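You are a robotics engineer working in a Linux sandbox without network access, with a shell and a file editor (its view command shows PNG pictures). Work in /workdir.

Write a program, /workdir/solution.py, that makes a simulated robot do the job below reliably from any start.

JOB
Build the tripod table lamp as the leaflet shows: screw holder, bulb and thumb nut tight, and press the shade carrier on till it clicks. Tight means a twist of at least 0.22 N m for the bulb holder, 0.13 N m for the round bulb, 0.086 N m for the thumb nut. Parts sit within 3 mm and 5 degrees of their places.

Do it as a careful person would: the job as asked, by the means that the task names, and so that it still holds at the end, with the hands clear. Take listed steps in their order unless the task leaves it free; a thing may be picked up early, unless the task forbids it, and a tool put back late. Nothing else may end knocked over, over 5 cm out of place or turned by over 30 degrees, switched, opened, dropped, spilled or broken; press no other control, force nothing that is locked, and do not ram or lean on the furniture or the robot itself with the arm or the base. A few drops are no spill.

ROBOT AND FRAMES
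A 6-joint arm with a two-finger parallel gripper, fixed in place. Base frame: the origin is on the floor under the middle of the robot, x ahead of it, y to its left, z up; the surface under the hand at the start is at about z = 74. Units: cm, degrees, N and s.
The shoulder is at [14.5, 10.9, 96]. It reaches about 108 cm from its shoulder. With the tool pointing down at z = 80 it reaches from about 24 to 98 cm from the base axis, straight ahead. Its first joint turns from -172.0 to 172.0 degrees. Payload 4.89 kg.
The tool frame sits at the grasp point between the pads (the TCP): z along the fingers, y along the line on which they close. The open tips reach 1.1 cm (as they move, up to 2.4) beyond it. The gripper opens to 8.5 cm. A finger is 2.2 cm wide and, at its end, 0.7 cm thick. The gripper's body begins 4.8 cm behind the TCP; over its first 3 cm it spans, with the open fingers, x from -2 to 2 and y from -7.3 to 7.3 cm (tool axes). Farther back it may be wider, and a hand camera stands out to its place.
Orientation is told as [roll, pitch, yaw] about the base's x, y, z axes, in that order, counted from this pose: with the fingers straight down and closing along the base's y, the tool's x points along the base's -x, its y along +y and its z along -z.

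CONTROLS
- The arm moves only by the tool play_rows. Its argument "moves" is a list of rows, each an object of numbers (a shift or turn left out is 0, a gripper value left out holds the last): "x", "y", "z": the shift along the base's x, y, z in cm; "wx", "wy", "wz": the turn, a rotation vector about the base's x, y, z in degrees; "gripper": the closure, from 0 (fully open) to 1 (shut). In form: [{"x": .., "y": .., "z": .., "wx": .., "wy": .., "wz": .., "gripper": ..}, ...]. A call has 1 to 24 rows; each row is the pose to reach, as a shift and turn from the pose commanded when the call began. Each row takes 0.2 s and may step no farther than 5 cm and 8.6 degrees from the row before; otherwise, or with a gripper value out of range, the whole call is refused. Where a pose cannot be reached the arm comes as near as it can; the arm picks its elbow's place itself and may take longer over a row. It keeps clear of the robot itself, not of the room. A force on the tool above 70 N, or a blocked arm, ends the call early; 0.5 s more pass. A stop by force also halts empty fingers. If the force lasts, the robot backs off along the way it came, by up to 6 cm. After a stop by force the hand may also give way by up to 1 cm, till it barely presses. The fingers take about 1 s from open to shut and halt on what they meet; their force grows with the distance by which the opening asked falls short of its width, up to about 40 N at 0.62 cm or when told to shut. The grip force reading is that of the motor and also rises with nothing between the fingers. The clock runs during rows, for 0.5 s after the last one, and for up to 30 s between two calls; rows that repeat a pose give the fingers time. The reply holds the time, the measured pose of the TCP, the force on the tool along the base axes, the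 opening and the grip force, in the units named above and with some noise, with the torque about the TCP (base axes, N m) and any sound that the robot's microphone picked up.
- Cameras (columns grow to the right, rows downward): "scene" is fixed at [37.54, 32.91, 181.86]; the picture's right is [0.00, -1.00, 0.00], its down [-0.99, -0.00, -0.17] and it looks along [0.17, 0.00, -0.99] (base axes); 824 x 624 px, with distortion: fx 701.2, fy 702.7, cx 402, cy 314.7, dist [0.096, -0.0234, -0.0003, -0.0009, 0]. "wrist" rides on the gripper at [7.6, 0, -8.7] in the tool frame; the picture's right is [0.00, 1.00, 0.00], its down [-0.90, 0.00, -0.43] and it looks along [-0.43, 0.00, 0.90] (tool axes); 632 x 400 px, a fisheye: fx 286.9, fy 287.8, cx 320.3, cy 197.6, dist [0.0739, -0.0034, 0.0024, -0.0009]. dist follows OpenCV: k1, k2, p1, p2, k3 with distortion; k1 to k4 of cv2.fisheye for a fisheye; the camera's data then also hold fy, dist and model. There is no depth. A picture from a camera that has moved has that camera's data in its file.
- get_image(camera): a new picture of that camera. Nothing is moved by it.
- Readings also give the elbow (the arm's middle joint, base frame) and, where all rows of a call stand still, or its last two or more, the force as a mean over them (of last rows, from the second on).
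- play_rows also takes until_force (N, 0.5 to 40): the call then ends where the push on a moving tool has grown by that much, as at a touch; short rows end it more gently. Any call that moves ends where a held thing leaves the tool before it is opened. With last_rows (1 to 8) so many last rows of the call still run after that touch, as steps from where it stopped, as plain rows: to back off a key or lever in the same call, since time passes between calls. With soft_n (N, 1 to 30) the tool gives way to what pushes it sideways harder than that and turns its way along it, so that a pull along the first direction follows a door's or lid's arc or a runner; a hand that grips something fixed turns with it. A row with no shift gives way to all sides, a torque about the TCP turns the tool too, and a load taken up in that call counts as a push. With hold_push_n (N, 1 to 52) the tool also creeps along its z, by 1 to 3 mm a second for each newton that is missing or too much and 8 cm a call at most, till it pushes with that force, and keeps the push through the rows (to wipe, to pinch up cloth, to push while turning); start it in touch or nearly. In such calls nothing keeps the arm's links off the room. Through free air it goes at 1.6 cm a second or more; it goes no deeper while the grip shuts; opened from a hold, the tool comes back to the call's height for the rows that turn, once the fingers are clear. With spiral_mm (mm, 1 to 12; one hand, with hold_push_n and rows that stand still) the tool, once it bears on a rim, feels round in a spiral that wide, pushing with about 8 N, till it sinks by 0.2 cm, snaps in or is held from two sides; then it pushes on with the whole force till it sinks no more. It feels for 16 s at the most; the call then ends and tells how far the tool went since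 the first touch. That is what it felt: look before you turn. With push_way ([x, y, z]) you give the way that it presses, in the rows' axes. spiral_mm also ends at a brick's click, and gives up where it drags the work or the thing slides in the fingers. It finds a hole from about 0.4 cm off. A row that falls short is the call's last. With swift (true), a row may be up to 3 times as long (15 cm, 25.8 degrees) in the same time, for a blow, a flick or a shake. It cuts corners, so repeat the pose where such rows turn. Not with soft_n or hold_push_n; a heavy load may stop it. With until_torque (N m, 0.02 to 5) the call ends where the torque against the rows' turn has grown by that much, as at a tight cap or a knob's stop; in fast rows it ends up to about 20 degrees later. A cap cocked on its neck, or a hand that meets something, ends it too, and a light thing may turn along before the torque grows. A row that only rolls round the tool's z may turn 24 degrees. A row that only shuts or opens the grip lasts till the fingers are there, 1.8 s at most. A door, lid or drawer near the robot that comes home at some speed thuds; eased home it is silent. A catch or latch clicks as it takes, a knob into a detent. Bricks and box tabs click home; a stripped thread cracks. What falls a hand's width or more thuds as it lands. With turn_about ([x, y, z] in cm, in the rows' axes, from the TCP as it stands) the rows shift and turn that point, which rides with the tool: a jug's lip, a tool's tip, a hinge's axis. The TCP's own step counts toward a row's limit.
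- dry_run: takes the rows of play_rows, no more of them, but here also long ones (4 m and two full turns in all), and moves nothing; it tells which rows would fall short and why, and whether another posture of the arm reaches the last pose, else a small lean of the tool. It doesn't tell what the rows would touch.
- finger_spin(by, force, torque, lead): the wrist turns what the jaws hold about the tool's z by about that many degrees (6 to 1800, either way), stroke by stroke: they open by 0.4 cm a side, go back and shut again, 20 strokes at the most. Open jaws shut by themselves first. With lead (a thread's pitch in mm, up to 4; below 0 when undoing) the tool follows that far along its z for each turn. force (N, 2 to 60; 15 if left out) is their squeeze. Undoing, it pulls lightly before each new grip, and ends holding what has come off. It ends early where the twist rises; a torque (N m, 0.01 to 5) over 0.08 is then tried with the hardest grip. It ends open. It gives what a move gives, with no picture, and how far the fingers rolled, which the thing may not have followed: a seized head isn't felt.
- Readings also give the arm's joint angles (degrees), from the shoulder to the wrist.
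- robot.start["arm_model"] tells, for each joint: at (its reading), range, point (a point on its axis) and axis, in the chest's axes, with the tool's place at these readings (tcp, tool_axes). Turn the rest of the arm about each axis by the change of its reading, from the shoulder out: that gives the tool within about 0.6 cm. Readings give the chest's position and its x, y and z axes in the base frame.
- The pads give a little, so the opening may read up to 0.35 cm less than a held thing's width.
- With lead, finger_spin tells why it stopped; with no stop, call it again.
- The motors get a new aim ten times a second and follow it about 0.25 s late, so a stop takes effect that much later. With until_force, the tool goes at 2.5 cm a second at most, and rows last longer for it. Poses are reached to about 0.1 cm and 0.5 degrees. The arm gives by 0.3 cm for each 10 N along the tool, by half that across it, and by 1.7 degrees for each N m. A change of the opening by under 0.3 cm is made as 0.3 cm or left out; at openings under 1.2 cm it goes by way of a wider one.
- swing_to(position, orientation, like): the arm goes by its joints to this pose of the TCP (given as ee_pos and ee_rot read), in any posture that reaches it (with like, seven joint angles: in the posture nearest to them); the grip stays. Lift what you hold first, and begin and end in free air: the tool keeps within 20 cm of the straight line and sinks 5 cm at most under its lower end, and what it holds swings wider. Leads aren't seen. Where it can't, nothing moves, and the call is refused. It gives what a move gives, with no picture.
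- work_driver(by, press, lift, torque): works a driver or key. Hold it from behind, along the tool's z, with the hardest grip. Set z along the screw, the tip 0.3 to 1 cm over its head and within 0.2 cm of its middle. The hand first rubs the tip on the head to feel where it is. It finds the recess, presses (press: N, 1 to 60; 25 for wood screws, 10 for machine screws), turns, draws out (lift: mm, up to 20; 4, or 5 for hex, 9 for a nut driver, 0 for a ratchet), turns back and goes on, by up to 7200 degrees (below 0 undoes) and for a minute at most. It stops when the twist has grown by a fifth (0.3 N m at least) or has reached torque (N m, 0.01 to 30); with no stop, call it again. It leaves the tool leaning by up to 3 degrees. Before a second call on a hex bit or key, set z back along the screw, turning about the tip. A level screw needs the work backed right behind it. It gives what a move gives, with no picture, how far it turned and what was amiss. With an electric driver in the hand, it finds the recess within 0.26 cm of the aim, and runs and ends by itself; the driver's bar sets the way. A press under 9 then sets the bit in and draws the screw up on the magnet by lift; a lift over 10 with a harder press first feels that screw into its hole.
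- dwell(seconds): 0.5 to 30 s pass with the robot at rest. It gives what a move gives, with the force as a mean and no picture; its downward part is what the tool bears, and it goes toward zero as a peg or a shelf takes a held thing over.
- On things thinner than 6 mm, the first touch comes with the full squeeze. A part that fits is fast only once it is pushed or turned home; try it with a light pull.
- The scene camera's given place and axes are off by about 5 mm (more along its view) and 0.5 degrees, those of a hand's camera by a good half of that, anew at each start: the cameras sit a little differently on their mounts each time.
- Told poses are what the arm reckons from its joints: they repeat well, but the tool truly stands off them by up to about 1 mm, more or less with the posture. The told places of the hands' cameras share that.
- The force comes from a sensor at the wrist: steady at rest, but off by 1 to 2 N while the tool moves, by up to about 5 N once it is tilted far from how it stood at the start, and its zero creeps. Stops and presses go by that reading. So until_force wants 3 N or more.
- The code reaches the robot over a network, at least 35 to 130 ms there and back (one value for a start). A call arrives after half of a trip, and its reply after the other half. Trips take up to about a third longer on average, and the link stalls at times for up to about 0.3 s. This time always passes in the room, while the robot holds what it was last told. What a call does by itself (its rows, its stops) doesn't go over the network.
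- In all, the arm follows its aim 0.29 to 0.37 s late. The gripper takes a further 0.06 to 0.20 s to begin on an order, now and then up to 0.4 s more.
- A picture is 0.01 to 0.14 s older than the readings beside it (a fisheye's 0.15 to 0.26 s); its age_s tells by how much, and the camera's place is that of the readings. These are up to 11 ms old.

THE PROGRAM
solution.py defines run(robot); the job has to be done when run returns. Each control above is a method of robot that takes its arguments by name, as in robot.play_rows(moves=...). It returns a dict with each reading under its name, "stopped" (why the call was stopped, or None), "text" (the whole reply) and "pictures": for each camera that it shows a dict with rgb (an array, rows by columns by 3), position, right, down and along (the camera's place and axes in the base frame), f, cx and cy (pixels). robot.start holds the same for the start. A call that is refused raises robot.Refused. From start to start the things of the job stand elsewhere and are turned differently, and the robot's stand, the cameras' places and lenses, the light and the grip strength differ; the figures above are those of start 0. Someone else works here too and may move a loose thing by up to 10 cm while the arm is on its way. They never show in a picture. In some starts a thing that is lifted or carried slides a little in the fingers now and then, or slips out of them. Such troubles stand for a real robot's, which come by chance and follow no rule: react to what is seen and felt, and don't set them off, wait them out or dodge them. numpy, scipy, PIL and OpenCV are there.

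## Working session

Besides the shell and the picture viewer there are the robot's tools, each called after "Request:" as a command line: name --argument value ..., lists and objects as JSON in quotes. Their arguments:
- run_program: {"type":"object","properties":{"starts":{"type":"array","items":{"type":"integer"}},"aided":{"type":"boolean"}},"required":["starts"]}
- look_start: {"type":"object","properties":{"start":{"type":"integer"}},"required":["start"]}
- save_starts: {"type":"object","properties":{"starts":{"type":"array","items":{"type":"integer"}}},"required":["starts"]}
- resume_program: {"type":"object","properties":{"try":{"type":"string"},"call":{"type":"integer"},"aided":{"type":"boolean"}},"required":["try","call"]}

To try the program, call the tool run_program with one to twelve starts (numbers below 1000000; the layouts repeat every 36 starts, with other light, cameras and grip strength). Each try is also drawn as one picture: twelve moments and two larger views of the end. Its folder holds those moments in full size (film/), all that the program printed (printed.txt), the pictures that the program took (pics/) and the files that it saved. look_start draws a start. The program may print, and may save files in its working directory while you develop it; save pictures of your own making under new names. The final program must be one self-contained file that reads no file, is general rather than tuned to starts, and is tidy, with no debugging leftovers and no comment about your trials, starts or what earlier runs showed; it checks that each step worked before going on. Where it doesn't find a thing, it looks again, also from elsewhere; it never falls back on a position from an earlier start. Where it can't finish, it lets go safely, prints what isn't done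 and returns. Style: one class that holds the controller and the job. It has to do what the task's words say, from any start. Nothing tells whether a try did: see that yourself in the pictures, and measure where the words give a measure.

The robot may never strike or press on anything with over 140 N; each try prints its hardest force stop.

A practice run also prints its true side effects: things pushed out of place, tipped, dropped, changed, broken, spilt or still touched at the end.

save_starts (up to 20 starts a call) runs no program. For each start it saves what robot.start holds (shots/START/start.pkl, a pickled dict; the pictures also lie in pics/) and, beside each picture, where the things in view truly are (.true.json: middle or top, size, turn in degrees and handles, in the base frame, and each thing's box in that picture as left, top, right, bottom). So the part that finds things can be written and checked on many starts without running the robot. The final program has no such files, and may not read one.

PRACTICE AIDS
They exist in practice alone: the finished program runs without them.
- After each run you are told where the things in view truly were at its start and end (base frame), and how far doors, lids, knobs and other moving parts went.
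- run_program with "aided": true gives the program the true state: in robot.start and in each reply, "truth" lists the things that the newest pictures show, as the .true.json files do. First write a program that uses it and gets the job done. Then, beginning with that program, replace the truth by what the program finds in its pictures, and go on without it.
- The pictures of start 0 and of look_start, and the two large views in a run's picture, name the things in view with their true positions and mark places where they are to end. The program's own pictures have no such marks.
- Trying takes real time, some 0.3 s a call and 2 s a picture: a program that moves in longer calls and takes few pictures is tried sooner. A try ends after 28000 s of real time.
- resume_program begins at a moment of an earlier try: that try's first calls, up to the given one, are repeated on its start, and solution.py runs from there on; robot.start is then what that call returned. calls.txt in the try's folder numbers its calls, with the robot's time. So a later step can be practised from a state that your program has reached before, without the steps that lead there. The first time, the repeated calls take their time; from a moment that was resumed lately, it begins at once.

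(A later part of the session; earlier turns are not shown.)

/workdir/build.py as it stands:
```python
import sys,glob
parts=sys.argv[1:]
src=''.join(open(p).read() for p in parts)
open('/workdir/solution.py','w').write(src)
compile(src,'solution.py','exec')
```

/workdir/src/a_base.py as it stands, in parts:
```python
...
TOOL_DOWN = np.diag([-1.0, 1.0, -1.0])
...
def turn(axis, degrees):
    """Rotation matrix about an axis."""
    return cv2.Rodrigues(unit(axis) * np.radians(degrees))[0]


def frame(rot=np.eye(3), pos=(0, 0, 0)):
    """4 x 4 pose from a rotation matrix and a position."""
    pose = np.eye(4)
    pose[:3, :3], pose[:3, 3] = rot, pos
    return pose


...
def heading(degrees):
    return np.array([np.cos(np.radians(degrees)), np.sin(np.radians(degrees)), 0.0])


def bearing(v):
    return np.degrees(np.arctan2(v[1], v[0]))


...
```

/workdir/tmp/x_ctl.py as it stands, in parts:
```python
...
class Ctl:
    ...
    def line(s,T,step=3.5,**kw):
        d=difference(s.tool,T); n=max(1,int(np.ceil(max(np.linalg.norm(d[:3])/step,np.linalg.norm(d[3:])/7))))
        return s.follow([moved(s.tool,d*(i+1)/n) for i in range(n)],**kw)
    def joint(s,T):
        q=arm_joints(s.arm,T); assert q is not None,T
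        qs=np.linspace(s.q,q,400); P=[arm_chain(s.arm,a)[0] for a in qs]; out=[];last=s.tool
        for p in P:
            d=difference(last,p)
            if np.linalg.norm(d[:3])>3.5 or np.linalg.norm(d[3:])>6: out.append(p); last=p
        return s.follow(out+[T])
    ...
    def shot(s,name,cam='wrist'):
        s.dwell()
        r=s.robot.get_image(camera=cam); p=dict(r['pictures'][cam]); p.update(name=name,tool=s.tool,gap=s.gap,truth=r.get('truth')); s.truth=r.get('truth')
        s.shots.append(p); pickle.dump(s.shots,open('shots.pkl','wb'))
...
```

```bash
cd /workdir && cat tmp/x_ctl.py tmp/x1.py tmp/vis0.py
```

```text
import pickle
class Ctl:
    def __init__(s,robot):
        s.robot=robot; s.arm=pickle.load(open('/workdir/tmp/arm.pkl','rb')) if 'arm_model' not in robot.start else arm_layout(robot.start); s.note(robot.start); s.shots=[]
    def note(s,r):
        s.last=r
        if 'ee_pos' in r:
            s.tool=frame(Rotation.from_euler('xyz',r['ee_rot'],degrees=True).as_matrix()@TOOL_DOWN,r['ee_pos']); s.q=np.delete(r['joint angles'],2); s.gap=r['finger_gap']; s.force=np.array(r['wrist_force'])
        return r
    def say(s,tag):
        r=s.last; extra={k:v for k,v in r.items() if k not in('stopped','text','t','ee_pos','ee_rot','wrist_force','ft_torque','finger_gap','grip_force','joint angles','elbow',"joints allow a turn about the tool's z of",'chest position','chest axes','pictures','truth')}
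        print(tag,r['t'],r['ee_pos'],r['ee_rot'],'F',r['wrist_force'],'M',r['ft_torque'],'g',r['finger_gap'],r['grip_force'],r['stopped'] or '',extra or '')
    def follow(s,poses,g=None,**kw):
        for i in range(0,len(poses),23):
            rows=[dict(zip(('x','y','z','wx','wy','wz'),map(float,difference(s.tool,p)))) for p in poses[i:i+23]]
            if g is not None:
                for r in rows: r['gripper']=g
            s.note(s.robot.play_rows(moves=rows+([] if kw else rows[-1:]),**kw))
            if s.last['stopped']: s.say('  stop'); return False
        return True
    def line(s,T,step=3.5,**kw):
        d=difference(s.tool,T); n=max(1,int(np.ceil(max(np.linalg.norm(d[:3])/step,np.linalg.norm(d[3:])/7))))
        return s.follow([moved(s.tool,d*(i+1)/n) for i in range(n)],**kw)
    def joint(s,T):
        q=arm_joints(s.arm,T); assert q is not None,T
        qs=np.linspace(s.q,q,400); P=[arm_chain(s.arm,a)[0] for a in qs]; out=[];last=s.tool
        for p in P:
            d=difference(last,p)
            if np.linalg.norm(d[:3])>3.5 or np.linalg.norm(d[3:])>6: out.append(p); last=p
        return s.follow(out+[T])
    def over(s,T,z=100):
        a=s.tool.copy(); a[2,3]=max(a[2,3],z); b=T.copy(); b[2,3]=max(b[2,3],z)
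        s.line(a); s.joint(b); s.line(T)
    def fine(s,T,v=False):
        for i in range(3):
            d=difference(s.tool,T)
            if v: print('   err',d.round(2))
            if np.linalg.norm(d[:3])<.03 and np.linalg.norm(d[3:])<.2: break
            s.line(T)
    def grip(s,gap):
        s.note(s.robot.play_rows(moves=[dict(gripper=float(np.clip(1-gap/8.5,0,1)))]*2))
    def dwell(s,t=.5): s.note(s.robot.dwell(seconds=t))
    def shot(s,name,cam='wrist'):
        s.dwell()
        r=s.robot.get_image(camera=cam); p=dict(r['pictures'][cam]); p.update(name=name,tool=s.tool,gap=s.gap,truth=r.get('truth')); s.truth=r.get('truth')
        s.shots.append(p); pickle.dump(s.shots,open('shots.pkl','wb'))
    def tell(s,name):
        print('   ',[(t['centre'],t['yaw'],t['tilt'],t['foot_top_z']) for t in s.truth if name in t['name']])
def down(p,yaw=0): return frame(turn(Z,yaw)@TOOL_DOWN,p)
def looking(target,dist,yaw,tilt):
    R=turn(Z,yaw)@turn(Y,-tilt)@TOOL_DOWN; return frame(R,np.array(target)-R[:,2]*dist)
LH,LO,K=6.6,1.97,4.9
def leg_grasp(e,s):
    d=unit([2*LO,0,-2*K]); n=-Y
    z=np.cos(np.radians(e))*d-np.sin(np.radians(e))*n; x=np.sin(np.radians(e))*d+np.cos(np.radians(e))*n
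    return frame(np.column_stack([x,np.cross(z,x),z]),d*s-n*.5+1.1*x-2.45*z)
def lying_leg(x,y,yaw): return frame(turn(Z,yaw)@turn(X,-90)@turn(Y,180),[x,y,74.73])
import sys
def run(robot):
    c=Ctl(robot)
    foot=[t for t in robot.start['truth'] if t['name']=='lamp foot'][0]['centre']; fb=bearing(foot)
    def pose(b,r,z,tilt,roll): return frame(turn(Z,b)@turn(Y,-tilt)@turn(Z,roll)@TOOL_DOWN,heading(b)*r+Z*z+X*6)
    b0=bearing(c.tool[:3,3]-X*6)
    c.line(frame(c.tool[:3,:3],heading(b0)*38+Z*115+X*6))
    ring=[0,35,70]
    for b in ring if b0<38 else ring[::-1]:
        c.joint(pose(b,38,115,17,0)); c.shot('a%d'%b)
    for b,roll in ((fb+12,0),(fb-12,0),(fb-36,0)):
        c.joint(pose(b,57,110,12,roll)); c.shot('b')
    F=np.array([*foot[:2],77.0])
    for roll,tilt,side in ((0,5,0),(85,15,0),(-85,15,0),(150,35,0),(0,25,0)):
        R=turn(Z,fb)@turn(Y,-tilt)@turn(Z,roll)@TOOL_DOWN
        look=R@unit([-.25,0,.97]); cam=F-look*(27 if tilt!=25 else 22)
        T=frame(R,cam-R@[7.6,0,-8.7])
        if T[2,3]<94 and tilt!=25: T[2,3]=94
        if tilt==25: T[:3,3]+=[0,0,4]
        if arm_joints(c.arm,T) is None or (tilt==25 and T[2,3]<88): print('skip',roll,tilt); continue
        c.joint(T); c.shot('f%d'%roll)
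import sys; sys.path.insert(0,'/workdir/src')
from a_base import *
import pickle, json
def make_view(p):
    v=dict(told=frame(np.array([p['right'],p['down'],p['along']]).T,p['position']),f=np.array([p['f'],p['fy']]),c=np.array([p['cx'],p['cy']]),dist=np.array(p['dist']),fisheye=p['model']=='fisheye',rgb=p['rgb'],name=p.get('name'))
    u,_,w=np.linalg.svd(v['told'][:3,:3]); v['told'][:3,:3]=u@w
    v['pose']=v['told']
    im=p['rgb'].astype(np.float32)
    s=im.sum(2)+30
    v['feat']=np.dstack([im.mean(2)/100,(im[...,0]-im[...,2])/np.sqrt(s*350)*4]).astype(np.float32)
    dark=(cv2.blur(im,(3,3)).max(2)<62).astype(np.uint8)
    n,lab=cv2.connectedComponents(dark)
    ids=set(lab[-1])|{lab[0,0],lab[0,-1]}; ids.discard(0)
    m=np.isin(lab,list(ids)).astype(np.uint8)
    v['mask']=cv2.dilate(cv2.morphologyEx(m,cv2.MORPH_CLOSE,np.ones((9,9))),np.ones((13,13)))==0
    return v
def project(v,P,pose=None):
    q=apply(inverse(v['pose'] if pose is None else pose),P)
    r=np.maximum(np.hypot(q[...,0],q[...,1]),1e-9); t=np.arctan2(r,q[...,2]); k=v['dist']; t2=t*t
    td=t*(1+t2*(k[0]+t2*(k[1]+t2*(k[2]+t2*k[3]))))
    return q[...,:2]*(td/r)[...,None]*v['f']+v['c']
# pieces: ('lathe',profile,creases) ('prism',poly,half) ('wire',a,b,r) ('loop',pts)
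def contour(shape,eye,step=0.2):
    P=[];T=[]
    for pc in shape:
        if pc[0]=='lathe':
            prof=np.array(pc[1],float); rho=np.hypot(eye[0],eye[1]); ph=np.arctan2(eye[1],eye[0])
            for a,b in zip(prof[:-1],prof[1:]):
                d=unit(b-a); nr,nz=d[1],-d[0]
                if nr<0.05: continue
                s=spaced(a,b,step); c=(s[:,0]-nz*(eye[2]-s[:,1])/nr)/rho
                ok=abs(c)<0.97; s=s[ok]; c=c[ok]
                for sg in(1,-1):
                    f=ph+sg*np.arccos(c); e=np.c_[np.cos(f),np.sin(f),0*f]
                    p=e*s[:,:1]+Z*s[:,1:]; P.append(p); T.append(np.cross(e*nr+Z*nz,p-eye))
            for r,z in pc[2]:
                n=max(16,int(6.28*r/step/1.5)); f=np.arange(n)*2*np.pi/n
                P.append(np.c_[r*np.cos(f),r*np.sin(f),z+0*f]); T.append(np.c_[-np.sin(f),np.cos(f),0*f])
        elif pc[0]=='prism':
            poly=np.array(pc[1],float);h=pc[2]
            for i in range(len(poly)):
                a,b=poly[i],poly[(i+1)%len(poly)]; d=unit(b-a); n=np.array([d[1],0,-d[0]])
                A=np.array([a[0],0,a[1]]);B=np.array([b[0],0,b[1]]); D=unit(B-A)
                side=(eye-A)@n>0
                for sg in(1,-1):
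                    if (sg*eye[1]>h)!=side:
                        p=spaced(A+D*.15,B-D*.15,step)+Y*h*sg; P.append(p); T.append(p*0+D)
        elif pc[0]=='wire':
            a,b=np.array(pc[1],float),np.array(pc[2],float); p=spaced(a,b,step*2); m=unit(np.cross(b-a,p-eye))
            for sg in(1,-1): P.append(p+sg*m*pc[3]); T.append(p*0+b-a)
        elif pc[0]=='loop':
            L=np.array(pc[1],float)
            for a,b in zip(L,np.roll(L,-1,0)):
                d=unit(b-a); p=spaced(a+d*.2,b-d*.2,step*.7); P.append(p); T.append(p*0+d)
    return np.vstack(P),unit(np.vstack(T))
def inside(shape,Q):
    hit=np.zeros(Q.shape[:-1],bool)
    for pc in shape:
        if pc[0]=='lathe':
            prof=np.array(pc[1],float); r=np.hypot(Q[...,0],Q[...,1]); z=Q[...,2]
            hit|=(r<np.interp(z,prof[:,1],prof[:,0])-0.04)&(z>prof[0,1]+.02)&(z<prof[-1,1]-.02)&(r>(pc[3]+0.04 if len(pc)>3 else -1))
    return hit
def visible(shape,P,eye):
    s=np.r_[np.arange(.1,2,.1),np.arange(2,14,.3)]
    return ~inside(shape,P[:,None]+unit(eye-P)[:,None]*s[:,None]).any(1)
def measure(v,uv,nrm,R,w):
    s=np.arange(-R-1.5,R+1.51,.5)
    tn=nrm[:,::-1]*[1,-1]; prof=0
    for o in(-1,0,1):
        g=(uv[:,None]+nrm[:,None]*s[:,None]+o*tn[:,None]).astype(np.float32)
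        prof=prof+cv2.remap(v['feat'],g[...,0],g[...,1],cv2.INTER_CUBIC)/3
    d=np.linalg.norm(ndimage.gaussian_filter1d(prof,1.2,axis=1,order=1)*w,axis=2)*2
    pk=(d[:,1:-1]>=d[:,2:])&(d[:,1:-1]>=d[:,:-2])
    sc=d[:,1:-1]*pk*np.exp(-.5*(s[1:-1]/R)**2*2); i=sc.argmax(1)+1; k=np.arange(len(i))
    a,b,c=d[k,i-1],d[k,i],d[k,i+1]
    return s[i]+.5*np.clip(.5*(a-c)/np.minimum(a-2*b+c,-1e-9),-1,1), b*(sc.max(1)>0)
def bundle(params,free,scene,views,ranges,prior={}):
    """scene(params)-> list of (shape,pose,viewnames,w)"""
    def cams(p,v): return v['told']@twist([p['c%d'%i] for i in range(6)])
    def lens(p,v):
        u=dict(v); u['f']=v['f']*(1+p.get('df',0)/100); u['dist']=v['dist']+[p.get('dk',0)/100,0,0,0]; u['c']=v['c']+[p.get('dcx',0),p.get('dcy',0)]; return u
    def pts(p):
        out=[]
        for shape,pose,names,w in scene(p):
            for n in names:
                v=views[n]; cp=cams(p,v); eye=apply(inverse(pose),cp[:3,3]); P,T=contour(shape,eye)
                out.append((v,lens(p,v),cp,shape,pose,eye,P,T,w))
        return out
    for R in ranges:
        obs=[]
        for v,l,cp,shape,pose,eye,P,T,w in pts(params):
            uv=project(l,apply(pose,P),cp); t=unit(project(l,apply(pose,P+T*.01),cp)-uv); n=t[:,::-1]*[1,-1]
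            ok=visible(shape,P,eye)&(uv>4).all(1)&(uv<[627,395]).all(1)
            ii=np.clip(uv,0,[631,399]).astype(int); ok&=v['mask'][ii[:,1],ii[:,0]]
            off,st=measure(v,uv,n,R,w); ok&=st>0.02
            obs.append((ok,uv,n,off,np.minimum(st/.08,1),v))
        def res(p):
            r=[]
            for (v,l,cp,shape,pose,eye,P,T,w),(ok,uv,n,off,st,_) in zip(pts(p),obs):
                r.append((((project(l,apply(pose,P),cp)-uv)*n).sum(1)-off)[ok] if len(P)==len(ok) else -off[ok])
            return np.concatenate(r)
        r0=res(params); st=np.concatenate([o[4][o[0]] for o in obs])
        J=np.array([(res({**params,k:params[k]+1e-4})-r0)/1e-4 for k in free]).T
        dx=np.zeros(len(free))
        for it in range(8):
            r=r0+J@dx; w=st/(1+(r/max(.35,R/6))**2)
            H=J.T@(J*w[:,None])+np.eye(len(free))*2; dx=-np.linalg.solve(H,J.T@(w*r0))
        for k,d in zip(free,dx): params[k]+=d
    sd=np.sqrt(np.diag(np.linalg.inv(H)))
    print('n',len(r),'med',np.median(abs(r)).round(3)); print(' '.join(f'{k}={params[k]:.3f}({s:.2f})' for k,s in zip(free,sd)))
    return obs
def overlay(obs,name,cols=5,size=330):
    from mont import mont
    ims=[]
    for ok,uv,n,off,st,v in obs:
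        if ok.sum()<3: continue
        lo,hi=uv[ok].min(0),uv[ok].max(0); c=(lo+hi)/2; r=max(hi-lo)/2+8; k=size/2/r
        im=cv2.warpAffine(v['rgb'][:,:,::-1],np.array([[k,0,size/2-k*c[0]],[0,k,size/2-k*c[1]]]),(size,size),flags=cv2.INTER_CUBIC)
        for p,o in zip((uv[ok]-c)*k+size/2,off[ok]): cv2.circle(im,(int(p[0]*16),int(p[1]*16)),14,(0,255,0) if abs(o)<.7 else (0,0,255),-1,cv2.LINE_AA,4)
        cv2.putText(im,v['name'],(3,15),0,.5,(255,0,0),1); ims.append(im)
    mont(ims,name,cols)
```

```bash
cd /workdir && cat runs/024_start10/printed.txt | head -30; cat runs/024_start10/calls.txt | head -30; cat tmp/lay.py tmp/mont.py tmp/show.py; cat tmp/cal2.py
```

```text
1 1.9 s play_rows
2 2.9 s play_rows
3 4.0 s dwell
4 4.1 s get_image
5 5.1 s play_rows
6 6.2 s dwell
7 6.3 s get_image
8 7.5 s play_rows
9 8.6 s dwell
10 8.7 s get_image
11 12.7 s play_rows
12 13.8 s dwell
13 13.9 s get_image
14 16.3 s play_rows
15 17.4 s dwell
16 17.4 s get_image
17 19.8 s play_rows
18 20.9 s dwell
19 21.0 s get_image
20 25.0 s play_rows
21 26.1 s dwell
22 26.2 s get_image
23 30.2 s play_rows
24 31.3 s dwell
25 31.4 s get_image
26 37.0 s play_rows
27 38.8 s play_rows
28 39.9 s dwell
29 39.9 s get_image
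30 45.5 s play_rows
import pickle, json, numpy as np, cv2
def things(i):
    T={}
    for c in ('scene','wrist'):
        for t in json.load(open(f'/workdir/shots/{i}/pics/000_{c}.true.json'))['things']:
            T[(t['name'],tuple(t['centre']))]=t
    return list(T.values())
if __name__=='__main__':
  W=[]
  for i in range(36):
    T=things(i)
    im=np.full((300,330,3),255,np.uint8)
    P=lambda p:(int(250-p[1]*2.2),int(260-p[0]*2.2))
    cv2.circle(im,P((0,0)),20,(0,0,0),1)
    for r in (50,98): cv2.circle(im,P((0,0)),int(r*2.2),(220,220,220),1)
    col={'lamp foot':(0,120,200),'thumb nut':(0,200,200),'lamp leg':(0,80,160),'bulb stand':(255,0,0),'bulb holder':(90,90,90),'block letter':(190,190,190),'drum shade':(100,150,100),'shade carrier':(0,180,0),'round bulb':(255,0,255),'lamp hub':(0,0,255)}
    for t in T:
        c=np.array(t['centre']);a=np.radians(t['yaw'])
        if t['name']=='lamp leg':
            d=np.array([-np.sin(a),np.cos(a),0])*6.6; cv2.line(im,P(c-d),P(c+d),col[t['name']],3)
        else: cv2.circle(im,P(c),int(max(t['size'][0],12 if 'carrier' in t['name'] else 0)*1.1),col[t['name']],2)
    cv2.putText(im,str(i),(5,25),0,0.8,(0,0,255),2); W.append(im)
  cv2.imwrite('tmp/m.png',np.vstack([np.hstack(W[k:k+6]) for k in range(0,36,6)]))
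  R={}
  for i in range(36):
    for t in things(i):
        c=t['centre'];R.setdefault(t['name'],[]).append((np.hypot(c[0],c[1]),np.degrees(np.arctan2(c[1],c[0])),*t['size'],t['tilt'],t['foot_top_z'][0]))
  for k,v in R.items(): v=np.array(v);print(k,len(v),v.min(0).round(1),v.max(0).round(1))
import cv2, numpy as np, pickle, sys
def mont(ims,name,cols=3):
    h=max(i.shape[0] for i in ims); w=max(i.shape[1] for i in ims)
    ims=[cv2.copyMakeBorder(i,0,h-i.shape[0],0,w-i.shape[1],0) for i in ims]
    while len(ims)%cols: ims.append(np.zeros_like(ims[0]))
    cv2.imwrite(name,np.vstack([np.hstack(ims[k:k+cols]) for k in range(0,len(ims),cols)]))
from mont import *
import glob
d=sorted(glob.glob('runs/*/shots.pkl'))[-1] if sys.argv[1]=='-' else glob.glob(f'runs/{sys.argv[1]}*/shots.pkl')[0]
S=pickle.load(open(d,'rb')); print(d,[p['name'] for p in S])
ims=[]
for i in (eval(sys.argv[2]) if len(sys.argv)>2 else range(len(S))):
    p=S[i]; im=p['rgb'][:,:,::-1].copy()
    if im.shape[0]>400: im=cv2.resize(im,(528,400),interpolation=cv2.INTER_AREA)
    cv2.putText(im,p['name'],(5,25),0,0.8,(0,0,255),2); ims.append(im)
mont(ims,'tmp/m.png',min(3,len(ims)))
from vis0 import *
import cal1
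V=cal1.V; p=pickle.load(open('tmp/p1.pkl','rb'))
for i,s in enumerate(pickle.load(open('runs/005_start0/shots.pkl','rb'))[:10]): s['name']=s['name']+'_%d'%i; V[s['name']]=make_view(s)
for i,s in enumerate(pickle.load(open('runs/008_start0/shots.pkl','rb'))[1:5]): s['name']=s['name']+'_%d'%i; V[s['name']]=make_view(s)
p.update(fa=-156.5,sr=5.4,sw=.75,sv=.75,fh=2.2,l2x=66.9,l2y=6.9,hh=2.01,rh=14.21,lt=.7,lz=.73)
def scene(p):
    h,r=p['fh'],p['fr']
    foot=[('lathe',[(r,0.1),(r,h-.1)],[(r-.03,h-.08)])]
    sock=[('loop',[turn(Z,a)@np.array([p['sr']+i*p['sw'],j*p['sv'],h]) for i,j in((1,1),(-1,1),(-1,-1),(1,-1))]) for a in(0,120,240)]
    fp=frame(turn(Z,p['fa']),[p['fx'],p['fy'],p['tz']]); F=['foot_%d'%i for i in range(6)]
    lp=lambda n:frame(turn(Z,p[n+'a'])@turn(X,-90),[p[n+'x'],p[n+'y'],74+p['lz']])
    return [(foot,fp,F[:3]+['leg_6'],[.2,1]),(sock,fp,F+['leg_6','pre_7'],[1,0]),(cal1.leg(p),lp('l1'),F+['leg_6'],[.2,1]),(cal1.leg(p),lp('l2'),['end_%d'%i for i in range(4)]+['leg_6'],[.2,1])]
C=[f'c{i}' for i in range(6)]
obs=bundle(p,C+'fx fy fa fh fr sr sw sv l1x l1y l1a l2x l2y l2a lh lo lw lt lz k1 k2 k3 k4'.split(),scene,V,[5,4,3,3,2,2,2])
o1=[obs[4],obs[7],obs[19],obs[20],obs[21]]
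q=dict(p); q.update(bx=50.6,by=6.45,bz=75.5,ba=90.,bt=73.,gr=1.9,gz=1.45,z1=.3,r1=1.52,z2=-.6,r2=1.15,z3=-1.9,r3=.95,z4=-2.15,r4=.8,cr=.63,z5=-3.3,
 kx=49.5,ky=47.8,kz=75.8,ka=-84.,kt=101.,kr=20.,R=2.75,Ri=2.3,H=1.2,wr=2.5,wz=8.1,ww=.16,sr_=1.05,s0=9.3,s1=10.1,st=.28,se=12.,wi=1.,wj=9.5)
def scene2(p):
    g=[(p['gr']*np.cos(a),p['gz']+p['gr']*np.sin(a)) for a in np.radians(np.arange(-25,91,11.5))]
    prof=[(p['cr'],p['z5']),(p['cr'],p['z4']-.01),(p['r4'],p['z4']),(p['r3'],p['z3']),(p['r2'],p['z2']),(p['r1'],p['z1'])]+g
    bulb=[('lathe',prof,[(p['cr'],p['z5']),(p['r4'],p['z4'])])]
    bp=frame(turn(Z,p['ba']+180)@turn(Y,p['bt']),[p['bx'],p['by'],p['bz']])
    R,H=p['R'],p['H']
    car=[('lathe',[(R,0),(R,H)],[(R,0),(R,H),(p['Ri'],0),(p['Ri'],H)],p['Ri']),('lathe',[(p['sr_'],p['s0']),(p['sr_'],p['s1'])],[(p['sr_'],p['s0']),(p['sr_'],p['s1'])]),('lathe',[(p['st'],p['s1']),(p['st'],p['se'])],[(p['st']*.7,p['se'])])]
    for s in(1,-1): car+=[('wire',(s*p['wr'],0,H),(s*p['wr'],0,p['wz']),p['ww']),('wire',(s*p['wr'],0,p['wz']),(s*p['wi'],0,p['wj']),p['ww'])]
    kp=frame(turn(Z,p['ka'])@turn(Y,p['kt'])@turn(Z,90+p['kr']),[p['kx'],p['ky'],p['kz']])@frame(pos=[0,0,-6])
    return [(bulb,bp,['bulb','bulb2','leg2','stand','stand2'],[1,.3]),(car,kp,['carr','carr2','carr3','hub','foot'],[.2,1])]
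if __name__=='__main__':
  pose='bx by bz ba bt kx ky kz ka kt kr'.split()
  best=None
  q['kr']=float(sys.argv[1])
  bundle(q,pose,scene2,V,[10,8,8,6,6,5,5,4])
  obs=bundle(q,pose+'gr z1 r1 r2 r3 z4 r4 cr z5 R Ri H wr wz ww sr_ s0 s1 st se wj'.split(),scene2,V,[5,4,4,3,3,3,2,2,2])
  overlay(o1+obs,'tmp/m.png')
```

```bash
cd /workdir && cat tmp/x1_hub.py tmp/x1_bulb.py tmp/x1_carrier.py tmp/x1_shade.py tmp/x1_nut.py
```

```text
def place(c,name,xy,z_tip,w,F,z_bottom,depth,yaw=0):
    tip=finger_reach(w); c.grip(min(8.5,w+2)); T=down([*xy,74+z_tip+tip],yaw); c.over(shifted(T,[0,0,5]),99); c.shot(name); c.line(T,1.5); c.grip(0); c.say('shut'); c.line(shifted(c.tool,[0,0,4])); c.shot(name+' up'); c.say('up'); c.tell(name)
    t=[t for t in c.truth if name in t['name']][0]; off=np.array(t['centre'])-c.tool[:3,3]; print(off)
    T=down([F[0],F[1],z_bottom+z_tip+tip+.4],yaw); c.over(T,z_bottom+z_tip+tip+3); c.fine(T); c.shot(name+' above'); c.tell(name); c.tell('foot')
    c.line(shifted(c.tool,[0,0,-depth]),.2,until_force=6); c.dwell(); c.say('down'); c.shot(name+' down'); c.tell(name)
def run(robot):
    c=Ctl(robot); F=np.array([60.34,31.25,74]); c.dwell()
    c.grip(8.5); c.over(looking(F+[0,0,14],5,0,-10),99); c.shot('legs')
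    place(c,'hub',(48.6,31.42),.35,5.7,F,90.2,4,0)
    c.grip(7.5); c.line(shifted(c.tool,[0,0,5])); c.shot('hub on'); c.tell('hub'); c.tell('leg')
    place(c,'holder',(41.08,11.6),1.2,4.5,F,90.2,2,0)
    for i in range(3):
        c.note(robot.finger_spin(by=1800,lead=1.5,torque=.3,force=20)); c.say("spin"); txt=c.last["text"]; c.shot('spin'); c.tell('holder'); c.tell('foot')
        if 'twist' in txt: break
def toolR(az,e,flip=False):
    z=np.cos(np.radians(e))*heading(az)-np.sin(np.radians(e))*Z
    x=np.sin(np.radians(e))*heading(az)+np.cos(np.radians(e))*Z
    if flip: x=-x
    return np.column_stack([x,np.cross(z,x),z])
def run(robot):
    c=Ctl(robot); F=np.array([60.32,31.22,74]); c.dwell()
    c.line(shifted(c.tool,[0,0,8])); c.grip(6.5)
    ax=-np.cos(np.radians(16))*heading(86)+np.sin(np.radians(16))*Z
    G=np.array([50.55,6.5,75.5])+1.45*ax
    R=toolR(86,62); tip=finger_reach(3.8)
    T=frame(R,G-R[:,2]*(tip-1.2)); print(arm_joints(c.arm,T))
    c.over(shifted(T,-R[:,2]*5),104); c.shot('pre'); c.tell('bulb'); c.line(T,1.5); c.grip(3.5); c.say('shut'); c.shot('shut'); c.tell('round')
    c.line(shifted(c.tool,[0,0,8])); c.shot('up'); c.say('up'); c.tell('round')
    # place in stand
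    S=np.array([56.0,-4.5,74]); R=toolR(0,90-45,True); Gp=S+[0,0,5.25]
    T=frame(R,Gp-R[:,2]*(tip-1.2)); print(arm_joints(c.arm,T))
    c.over(shifted(T,[0,0,2.5]),90); c.shot('above'); c.tell('bulb'); 
    t=[t for t in c.truth if 'round' in t['name']][0]; st=[t for t in c.truth if 'stand' in t['name']][0]
    d=np.array(st['centre'])-t['centre']; d[2]=0; c.line(shifted(c.tool,d))
    c.line(shifted(c.tool,[0,0,-3]),.2,until_force=4); c.dwell(); c.say('down'); c.shot('down'); c.tell('bulb')
    c.grip(6.5); c.line(shifted(c.tool,-R[:,2]*5)); c.shot('rel'); c.tell('bulb')
    t=[t for t in c.truth if 'round' in t['name']][0]
    G=np.array(t['centre'])+[0,0,1.45]
    T=down(G+[0,0,tip-1.2],0); c.over(shifted(T,[0,0,5]),88); c.shot('pre2'); c.line(T,1.5); c.grip(3.5); c.say('shut'); c.line(shifted(c.tool,[0,0,5])); c.shot('up2'); c.tell('bulb')
    T=down([F[0],F[1],92.6+.5+4.8+tip-1.2],0); c.over(T,104); c.fine(T); c.shot('above2'); c.tell('bulb')
    c.line(shifted(c.tool,[0,0,-2.5]),.2,until_force=4); c.dwell(); c.say('down'); c.shot('down2'); c.tell('bulb')
    for i in range(3):
        c.note(robot.finger_spin(by=1800,lead=1.8,torque=.18,force=15)); c.say("spin"); txt=c.last["text"]; c.shot('spin'); c.tell('bulb'); c.tell('foot')
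        if 'twist' in txt: break
def run(robot):
    c=Ctl(robot); F=np.array([60.3,31.22,74]); c.dwell()
    c.line(shifted(c.tool,[0,0,8])); c.grip(8.5)
    a=np.cos(np.radians(11))*heading(-85)-np.sin(np.radians(11))*Z   # ring->stud
    import sys
    best=None
    roll=-14
    w=turn(a,roll)@unit(np.cross(Z,a)); n=np.cross(a,w)
    if n[2]<0: w,n=-w,-n
    C=frame(np.column_stack([w,n,a]),np.array([49.47,47.76,75.76])-6*a)
    b=np.radians(75); zg=4.5
    z=-np.cos(b)*Z-np.sin(b)*Y; x=-np.sin(b)*Z+np.cos(b)*Y
    tip=finger_reach(5.6)
    G=frame(np.column_stack([x,np.cross(z,x),z]),Z*zg-z*(tip-1.0))
    T=C@G; print(arm_joints(c.arm,T),T.round(2))
    c.over(shifted(T,-T[:3,2]*6),106); c.shot('pre'); c.tell('carr'); c.grip(7.5); c.line(T,1.5); c.shot('at'); c.grip(0); c.say('shut'); c.shot('shut'); c.tell('carr')
    c.line(shifted(c.tool,[0,0,8])); c.shot('up'); c.say('up'); c.tell('carr')

    T=frame(turn(Z,105),F+[0,0,25])@G
    c.over(T,108); c.fine(T); c.shot('above'); c.tell('carr')
    t=[t for t in c.truth if 'carrier' in t['name']][0]; d=F-t['centre']; d[2]=0; c.line(shifted(c.tool,d))
    c.line(shifted(c.tool,[0,0,-5.5]),.5,until_force=5); c.dwell(); c.say('half'); c.shot('half'); c.tell('carr')
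    c.line(shifted(c.tool,[0,0,-4.4]),.2,until_force=5); c.dwell(); c.say('down'); c.shot('down'); c.tell('carr')
    c.grip(7.5); c.line(shifted(c.tool,-c.tool[:3,2]*6)); c.shot('rel'); c.tell('carr')
    t=[t for t in c.truth if 'carrier' in t['name']][0]; top=t['foot_top_z'][0]+9.71
    T=down([F[0],F[1],top+.3+finger_reach(1)],0); c.over(shifted(T,[0,0,4]),108); c.grip(1.0); c.shot('top'); c.line(T,1)
    for i in range(14):
        c.line(shifted(c.tool,[0,0,-.15])); c.say('press')
        if c.last.get('heard') or c.force[2]>40: break
    c.shot('pressed'); c.tell('carr'); c.line(shifted(c.tool,[0,0,4])); c.shot('off'); c.tell('carr')
def run(robot):
    c=Ctl(robot); F=np.array([60.3,31.22,74]); c.dwell()
    c.line(shifted(c.tool,[0,0,3])); c.grip(4)
    lamp=[('drums',np.array([[*F[:2],7.5,74,76.3],[*F[:2],5.5,76,82],[*F[:2],3.5,82,89],[*F[:2],2.9,89,101.5]]))]
    S=np.array([77.39,56.09,74+9.85]); tip=finger_reach(2.3)
    for yaw,tilt in [(36,5),(36,10),(36,15),(36,20),(20,15),(50,15)]:
        T=looking(S,tip,yaw,tilt); q=arm_joints(c.arm,T)
        if q is not None: print(yaw,tilt,q.round(),clearance(robot_spheres(c.arm,q,4),lamp))
    T=looking(S+[0,0,.1],tip,36,10)
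    c.line(shifted(T,[-7,-5,20])); c.line(shifted(T,[0,0,5])); c.shot('pre'); c.line(T,.5,until_force=5); c.fine(T); c.grip(0); c.say('shut'); c.shot('shut'); c.tell('drum')
    G=inverse(frame(pos=[77.39,56.09,74]))@c.tool
    c.line(shifted(c.tool,[0,0,4])); c.shot('up'); c.say('up'); c.tell('drum')
    c.line(shifted(c.tool,[-8,-2,10])); c.line(shifted(c.tool,[-5,-4,16])); c.shot('high'); c.tell('drum')
    T=frame(pos=F+[0,0,28.5])@G; c.line(T); c.shot('over'); c.tell('drum')
    T=frame(pos=F+[0,0,27.4+.5-9.14])@G; c.line(T,2); c.fine(T); c.shot('above'); c.tell('drum'); c.tell('carr')
    c.line(shifted(c.tool,[0,0,-3.2]),.2,until_force=4); c.dwell(); c.say('down'); c.shot('down'); c.tell('drum')
def run(robot):
    c=Ctl(robot); F=np.array([60.3,31.22,74]); c.dwell()
    T0=c.tool.copy()
    for off in [(.2,.1),(.3,.1),(.45,.1),(.08,.4),(-.2,.1),(.08,.1)]:
        c.fine(shifted(T0,[*off,0])); c.line(shifted(c.tool,[0,0,-3.2]),.2,until_force=5); c.dwell(); c.say(str(off)); 
        if off!=(.08,.1): c.line(shifted(c.tool,[0,0,T0[2,3]-c.tool[2,3]]),.5)
    c.grip(4); c.line(shifted(c.tool,[0,0,5])); c.shot('shade on'); c.tell('drum'); c.tell('foot')
    N=np.array([61.55,61.54,74]); tip=finger_reach(2.6)
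    T=down(N+[0,0,.55+tip],45); c.line(down([55,55,108],45)); c.line(shifted(T,[0,0,5])); c.grip(4.5); c.shot('pre'); c.line(T,1.5); c.fine(T); c.grip(0); c.say('shut'); c.line(shifted(c.tool,[0,0,4])); c.shot('up'); c.tell('nut')
    c.line(down([55,55,108],45)); T0=down(F+[0,0,27.4+.4+.55+tip],45); c.line(shifted(T0,[0,0,3])); c.fine(T0); c.shot('above'); c.tell('nut')
    for off in [(.15,0),(.25,0),(.4,0),(0,-.25),(0,0)]:
        c.fine(shifted(T0,[*off,0])); c.line(shifted(c.tool,[0,0,-2]),.2,until_force=5); c.dwell(); c.say(str(off)); 
        if off!=(0,0): c.line(shifted(c.tool,[0,0,T0[2,3]-c.tool[2,3]]),.5)
    c.shot('down'); c.tell('nut')
    for i in range(4):
        c.note(robot.finger_spin(by=1800,lead=1.0,torque=.06,force=15)); c.say("spin"); st=c.last['stopped']; c.shot('spin'); c.tell('nut'); c.tell('carr'); c.tell('drum')
        if st: break
```

View /workdir/start0/pics/000_scene.png

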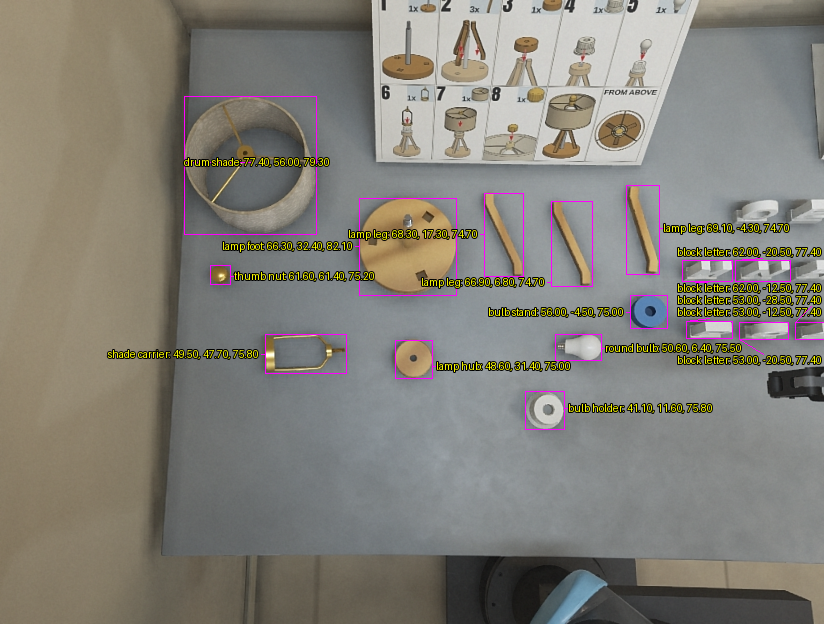

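```bash
cd /workdir && cp tmp/x1.py tmp/x1_survey.py && cat > tmp/x1.py <<'EOF'
def run(robot):
    c=Ctl(robot)
    def pose(b,r,z,tilt,roll): return frame(turn(Z,b)@turn(Y,-tilt)@turn(Z,roll)@TOOL_DOWN,heading(b)*r+Z*z+X*6)
    b0=bearing(c.tool[:3,3]-X*6)
    print(c.q, c.tool[:3,3])
    c.line(frame(c.tool[:3,:3],heading(b0)*38+Z*115+X*6)); print(c.last['text'])
    c.joint(pose(70,38,115,17,0)); print(c.last['text'])
    c.shot('s','scene')
EOF
python3 build.py src/a_base.py src/d_arm.py tmp/x_ctl.py tmp/x1.py
```

```text
(no output)
```

Request:
run_program --starts '[10]' --aided true

```text
start 10: the program ran to its end; ended at 4 s after 4 calls; force stops 0; side effects: none; picture: runs/025_start10/film.png
truly, at the start (base frame, cm): lamp foot middle [17.7, 70.2, 82.1], turned -156.0 degrees; lamp leg middle [53.6, 62.8, 74.7], turned -11.0 degrees; lamp leg middle [56.0, 49.9, 74.7], turned -50.0 degrees; lamp leg middle [67.1, 48.1, 74.7], turned -44.0 degrees; lamp hub middle [45.1, 51.6, 75.0], turned -43.0 degrees; drum shade middle [28.9, 91.7, 79.3], turned 39.0 degrees; bulb holder middle [29.3, 60.2, 75.8], turned 146.0 degrees; round bulb middle [43.6, 34.6, 75.5], turned -154.0 degrees; shade carrier middle [38.3, 39.6, 75.8], turned -27.0 degrees; thumb nut middle [35.8, 79.2, 75.2], turned -76.0 degrees
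truly, at the end (base frame, cm): lamp foot middle [17.7, 70.2, 82.1], turned -156.0 degrees; lamp leg middle [53.6, 62.8, 74.7], turned -11.0 degrees; lamp leg middle [56.0, 49.9, 74.7], turned -50.0 degrees; lamp leg middle [67.1, 48.1, 74.7], turned -44.0 degrees; lamp hub middle [45.1, 51.6, 75.0], turned -43.0 degrees; drum shade middle [28.9, 91.7, 79.3], turned 39.0 degrees; bulb holder middle [29.3, 60.2, 75.8], turned 146.0 degrees; round bulb middle [43.6, 34.6, 75.5], turned -154.0 degrees; shade carrier middle [38.3, 39.6, 75.8], turned -27.0 degrees; thumb nut middle [35.8, 79.2, 75.2], turned -76.0 degrees
[ 75.1   8.4  94.6 103.   90.   75.1] [  7.07  56.04 104.99]
t: 1.9
ee_pos: [6.75, 39.53, 114.15]
ee_rot: [0.1, 0.0, 0.0]
wrist_force: [-0.4, 0.1, -0.2]
ft_torque: [-0.02, -0.06, -0.01]
finger_gap: 8.52
grip_force: 0.0
joint angles: [69.1, -16.4, 0.0, 104.1, 87.8, 90.0, 69.1]
elbow: [1.11, -10.99, 136.8]
out of reach, approached as far as the arm can: row 6 (row 6: the arm would meet the robot's body; short by 1.7 cm and 0.0 degrees)
joints allow a turn about the tool's z of: [100.0, -240.0]
chest position: [-0.02, -0.0, 96.01]
chest axes: [[1.0, 0.0, 0.0], [0.0, 1.0, 0.0], [0.0, 0.0, 1.0]]
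t: 2.9
ee_pos: [6.83, 39.5, 114.16]
ee_rot: [0.0, 0.0, 0.5]
wrist_force: [-0.3, -0.2, -0.5]
ft_torque: [0.01, -0.04, -0.01]
finger_gap: 8.52
grip_force: 0.0
joint angles: [69.0, -16.4, 0.0, 104.1, 87.7, 90.0, 68.4]
elbow: [0.99, -10.89, 136.81]
out of reach, approached as far as the arm can: row 1 (row 1: the arm would meet the robot's body; short by 1.0 cm and 5.0 degrees)
joints allow a turn about the tool's z of: [100.0, -240.0]
chest position: [-0.02, -0.0, 96.01]
chest axes: [[1.0, 0.0, 0.0], [0.0, 1.0, 0.0], [0.0, 0.0, 1.0]]
```

View /workdir/runs/025_start10/film.png

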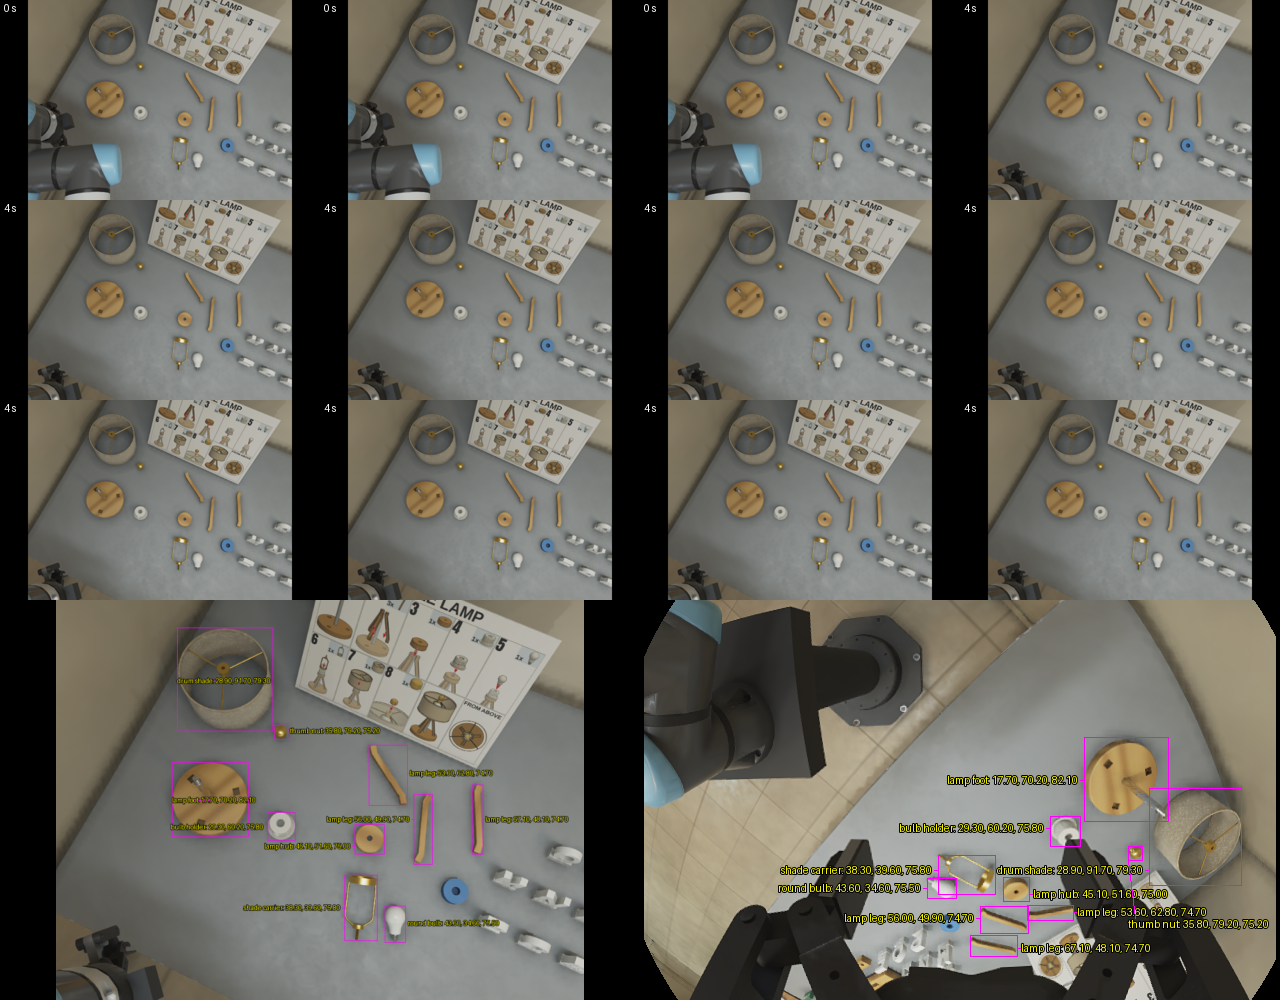

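```bash
cd /workdir && python3 -c "
import pickle,numpy as np
for i in range(36):
    s=pickle.load(open(f'shots/{i}/start.pkl','rb')); p=s['pictures']['scene']; print(i,np.round(p['position'],1),np.round(p['along'],2),s['ee_pos'],s['joint angles'][:2],s['elbow'])
print([k for k in s]); print(s['arm_model'])
"
```

```text
0 [ 37.5  32.9 181.9] [ 0.17  0.   -0.99] [42.84, -11.75, 104.88] [-38.0, -16.7] [-3.21, 8.1, 136.72]
1 [ 38.9  27.6 182.2] [ 0.01  0.32 -0.95] [8.84, 52.71, 103.15] [72.3, 4.6] [6.41, 3.49, 138.39]
2 [ 18.7 -10.9 165.7] [ 0.4   0.37 -0.84] [57.76, -17.28, 107.49] [-32.7, 5.8] [9.98, -1.7, 138.29]
3 [ 17.3  55.2 185.6] [ 0.24  0.1  -0.97] [36.37, 39.67, 104.56] [37.0, 0.2] [5.7, 0.71, 138.49]
4 [ 29.6  26.  179.9] [ 0.33 -0.06 -0.94] [32.25, 28.68, 107.16] [27.5, -17.0] [-5.41, -5.09, 136.61]
5 [ 24.4  46.5 180.4] [ 0.18  0.2  -0.96] [25.18, 52.4, 108.88] [56.0, 7.1] [8.4, 4.79, 138.21]
6 [  5.8  50.2 182.8] [ 0.1   0.14 -0.99] [15.65, 55.57, 101.67] [66.4, 10.1] [8.31, 7.1, 137.81]
7 [ 45.5  24.4 186.2] [ 0.17  0.05 -0.98] [30.82, 55.55, 108.29] [53.2, 14.2] [11.71, 8.81, 137.21]
8 [ 17.6  34.5 183.2] [ 0.13  0.2  -0.97] [43.04, 35.8, 104.71] [28.9, 2.3] [7.2, 1.5, 138.49]
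9 [ 23.2  34.3 214.3] [ 0.12  0.22 -0.97] [54.61, 28.14, 102.95] [16.2, 9.3] [12.4, 2.6, 137.9]
10 [ 27.9  38.6 179.5] [ 0.08  0.22 -0.97] [7.07, 56.04, 104.99] [75.1, 8.4] [6.88, 6.21, 137.99]
11 [ 27.1  12.1 213.4] [ 0.09  0.34 -0.94] [-1.43, 59.73, 104.99] [84.2, 14.1] [6.3, 10.29, 137.19]
12 [ 30.8  35.  188. ] [ 0.13  0.1  -0.99] [13.63, 48.5, 100.83] [65.2, 0.6] [5.5, 0.68, 138.5]
13 [ 32.9  29.9 176.9] [-0.    0.22 -0.98] [5.25, 50.9, 104.14] [75.6, 1.7] [5.6, 1.38, 138.51]
14 [ 25.6  43.2 184. ] [ 0.11  0.21 -0.97] [10.96, 62.47, 107.61] [73.1, 16.8] [8.89, 12.01, 136.72]
15 [-22.9 -56.4 159.8] [ 0.61  0.53 -0.58] [55.77, -5.88, 105.26] [-22.3, 0.1] [6.39, 0.6, 138.49]
16 [  6.2  47.5 181.6] [ 0.11  0.14 -0.98] [10.59, 49.67, 107.56] [69.2, -0.8] [5.11, -0.32, 138.51]
17 [ 16.3  44.1 181.7] [ 0.09  0.16 -0.98] [-7.94, 58.26, 103.16] [90.5, 14.2] [5.21, 10.41, 137.19]
18 [ 15.6  40.5 185.7] [ 0.09  0.1  -0.99] [-5.72, 48.76, 105.21] [88.0, 0.2] [5.3, 0.21, 138.52]
19 [ 27.4   3.5 182. ] [ 0.24  0.08 -0.97] [43.02, -27.48, 105.71] [-53.5, -5.6] [4.1, 3.81, 138.29]
20 [ 24.5  21.7 175.8] [ 0.1   0.32 -0.94] [-11.81, 58.92, 108.76] [94.3, 15.1] [4.51, 11.0, 136.99]
21 [ 19.4  31.9 179. ] [ 0.35 -0.15 -0.92] [51.0, -14.53, 102.7] [-34.4, -2.9] [4.61, 1.78, 138.39]
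22 [ 13.1  60.  186.5] [ 0.1   0.08 -0.99] [27.17, 40.94, 107.73] [45.8, -6.1] [2.29, -2.79, 138.29]
23 [ 82.5 -10.8 145.3] [-0.39  0.7  -0.6 ] [46.73, 40.02, 106.09] [30.9, 9.6] [11.71, 4.2, 137.87]
24 [ 85.2 -18.4 106.6] [-0.39  0.9  -0.19] [48.97, 37.62, 100.25] [27.7, 11.7] [13.29, 4.6, 137.59]
25 [-15.   48.6 217.2] [ 0.33  0.14 -0.93] [-5.68, 49.49, 102.65] [88.0, 2.2] [5.41, 1.59, 138.48]
26 [ 31.9 -10.5 180.8] [ 0.19  0.32 -0.93] [27.02, 40.93, 105.69] [45.9, -5.8] [2.51, -2.61, 138.29]
27 [ -2.8  58.  186.2] [ 0.24 -0.06 -0.97] [35.02, 26.38, 105.97] [22.3, -16.0] [-5.07, -3.82, 136.91]
28 [ 50.8 -31.8 186.3] [-0.12  0.65 -0.75] [11.45, 57.22, 107.3] [71.1, 9.8] [7.73, 7.09, 137.88]
29 [ -8.8  70.1 176.5] [ 0.34 -0.13 -0.93] [35.97, 49.66, 109.39] [45.5, 10.1] [10.7, 5.8, 137.8]
30 [-17.3  47.6 210.8] [ 0.39  0.13 -0.91] [37.89, 40.33, 102.28] [36.6, 3.1] [7.39, 1.88, 138.4]
31 [ 16.6  45.4 189.5] [ 0.08  0.07 -0.99] [-6.48, 58.76, 107.55] [89.1, 13.2] [5.5, 9.71, 137.4]
32 [ 37.5  20.5 179.5] [ 0.25  0.11 -0.96] [45.14, 26.26, 100.86] [17.3, -2.3] [4.19, 0.18, 138.5]
33 [ 20.2  48.8 180.4] [ 0.15  0.1  -0.98] [43.05, 24.26, 109.43] [15.6, -9.2] [-0.71, -1.19, 138.0]
34 [ 14.   41.8 181.8] [ 0.17  0.1  -0.98] [39.71, 19.33, 105.97] [9.7, -16.6] [-6.07, -1.4, 136.7]
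35 [  4.   29.8 176.3] [ 0.26  0.2  -0.94] [40.33, 20.72, 104.23] [11.6, -14.2] [-4.29, -1.41, 137.2]
['stopped', 'text', 't', 'ee_pos', 'ee_rot', 'wrist_force', 'ft_torque', 'finger_gap', 'grip_force', 'joint angles', 'elbow', 'chest position', 'chest axes', 'pictures', 'arm_model']
{'at': [11.6, -14.16, 0.0, 117.09, 102.93, 89.99, 11.62], 'range': [[-170.0, 170.0], [-95.0, 112.0], [0.0, 0.0], [2.0, 164.0], [-66.0, 273.0], [-170.0, 170.0], [-175.0, 175.0]], 'point': [[6.0, 0.0, 0.0], [3.22, 13.52, 0.0], [3.22, 13.52, 0.0], [-4.32, -1.4, 41.21], [33.1, 6.28, 32.44], [30.55, 18.72, 32.44], [40.34, 20.73, 22.44]], 'axis': [[0.0, 0.0, 1.0], [-0.2011, 0.9796, 0.0], [0.0, 0.0, 0.0], [-0.2011, 0.9796, 0.0], [0.2011, -0.9796, 0.0], [-0.9796, -0.2011, 0.0001], [-0.0001, 0.0002, -1.0]], 'slides': [False, False, False, False, False, False, False], 'tcp': [40.34, 20.73, 8.23], 'tool_axes': [[-1.0, 0.0003, 0.0001], [0.0003, 1.0, 0.0002], [-0.0001, 0.0002, -1.0]]}
```

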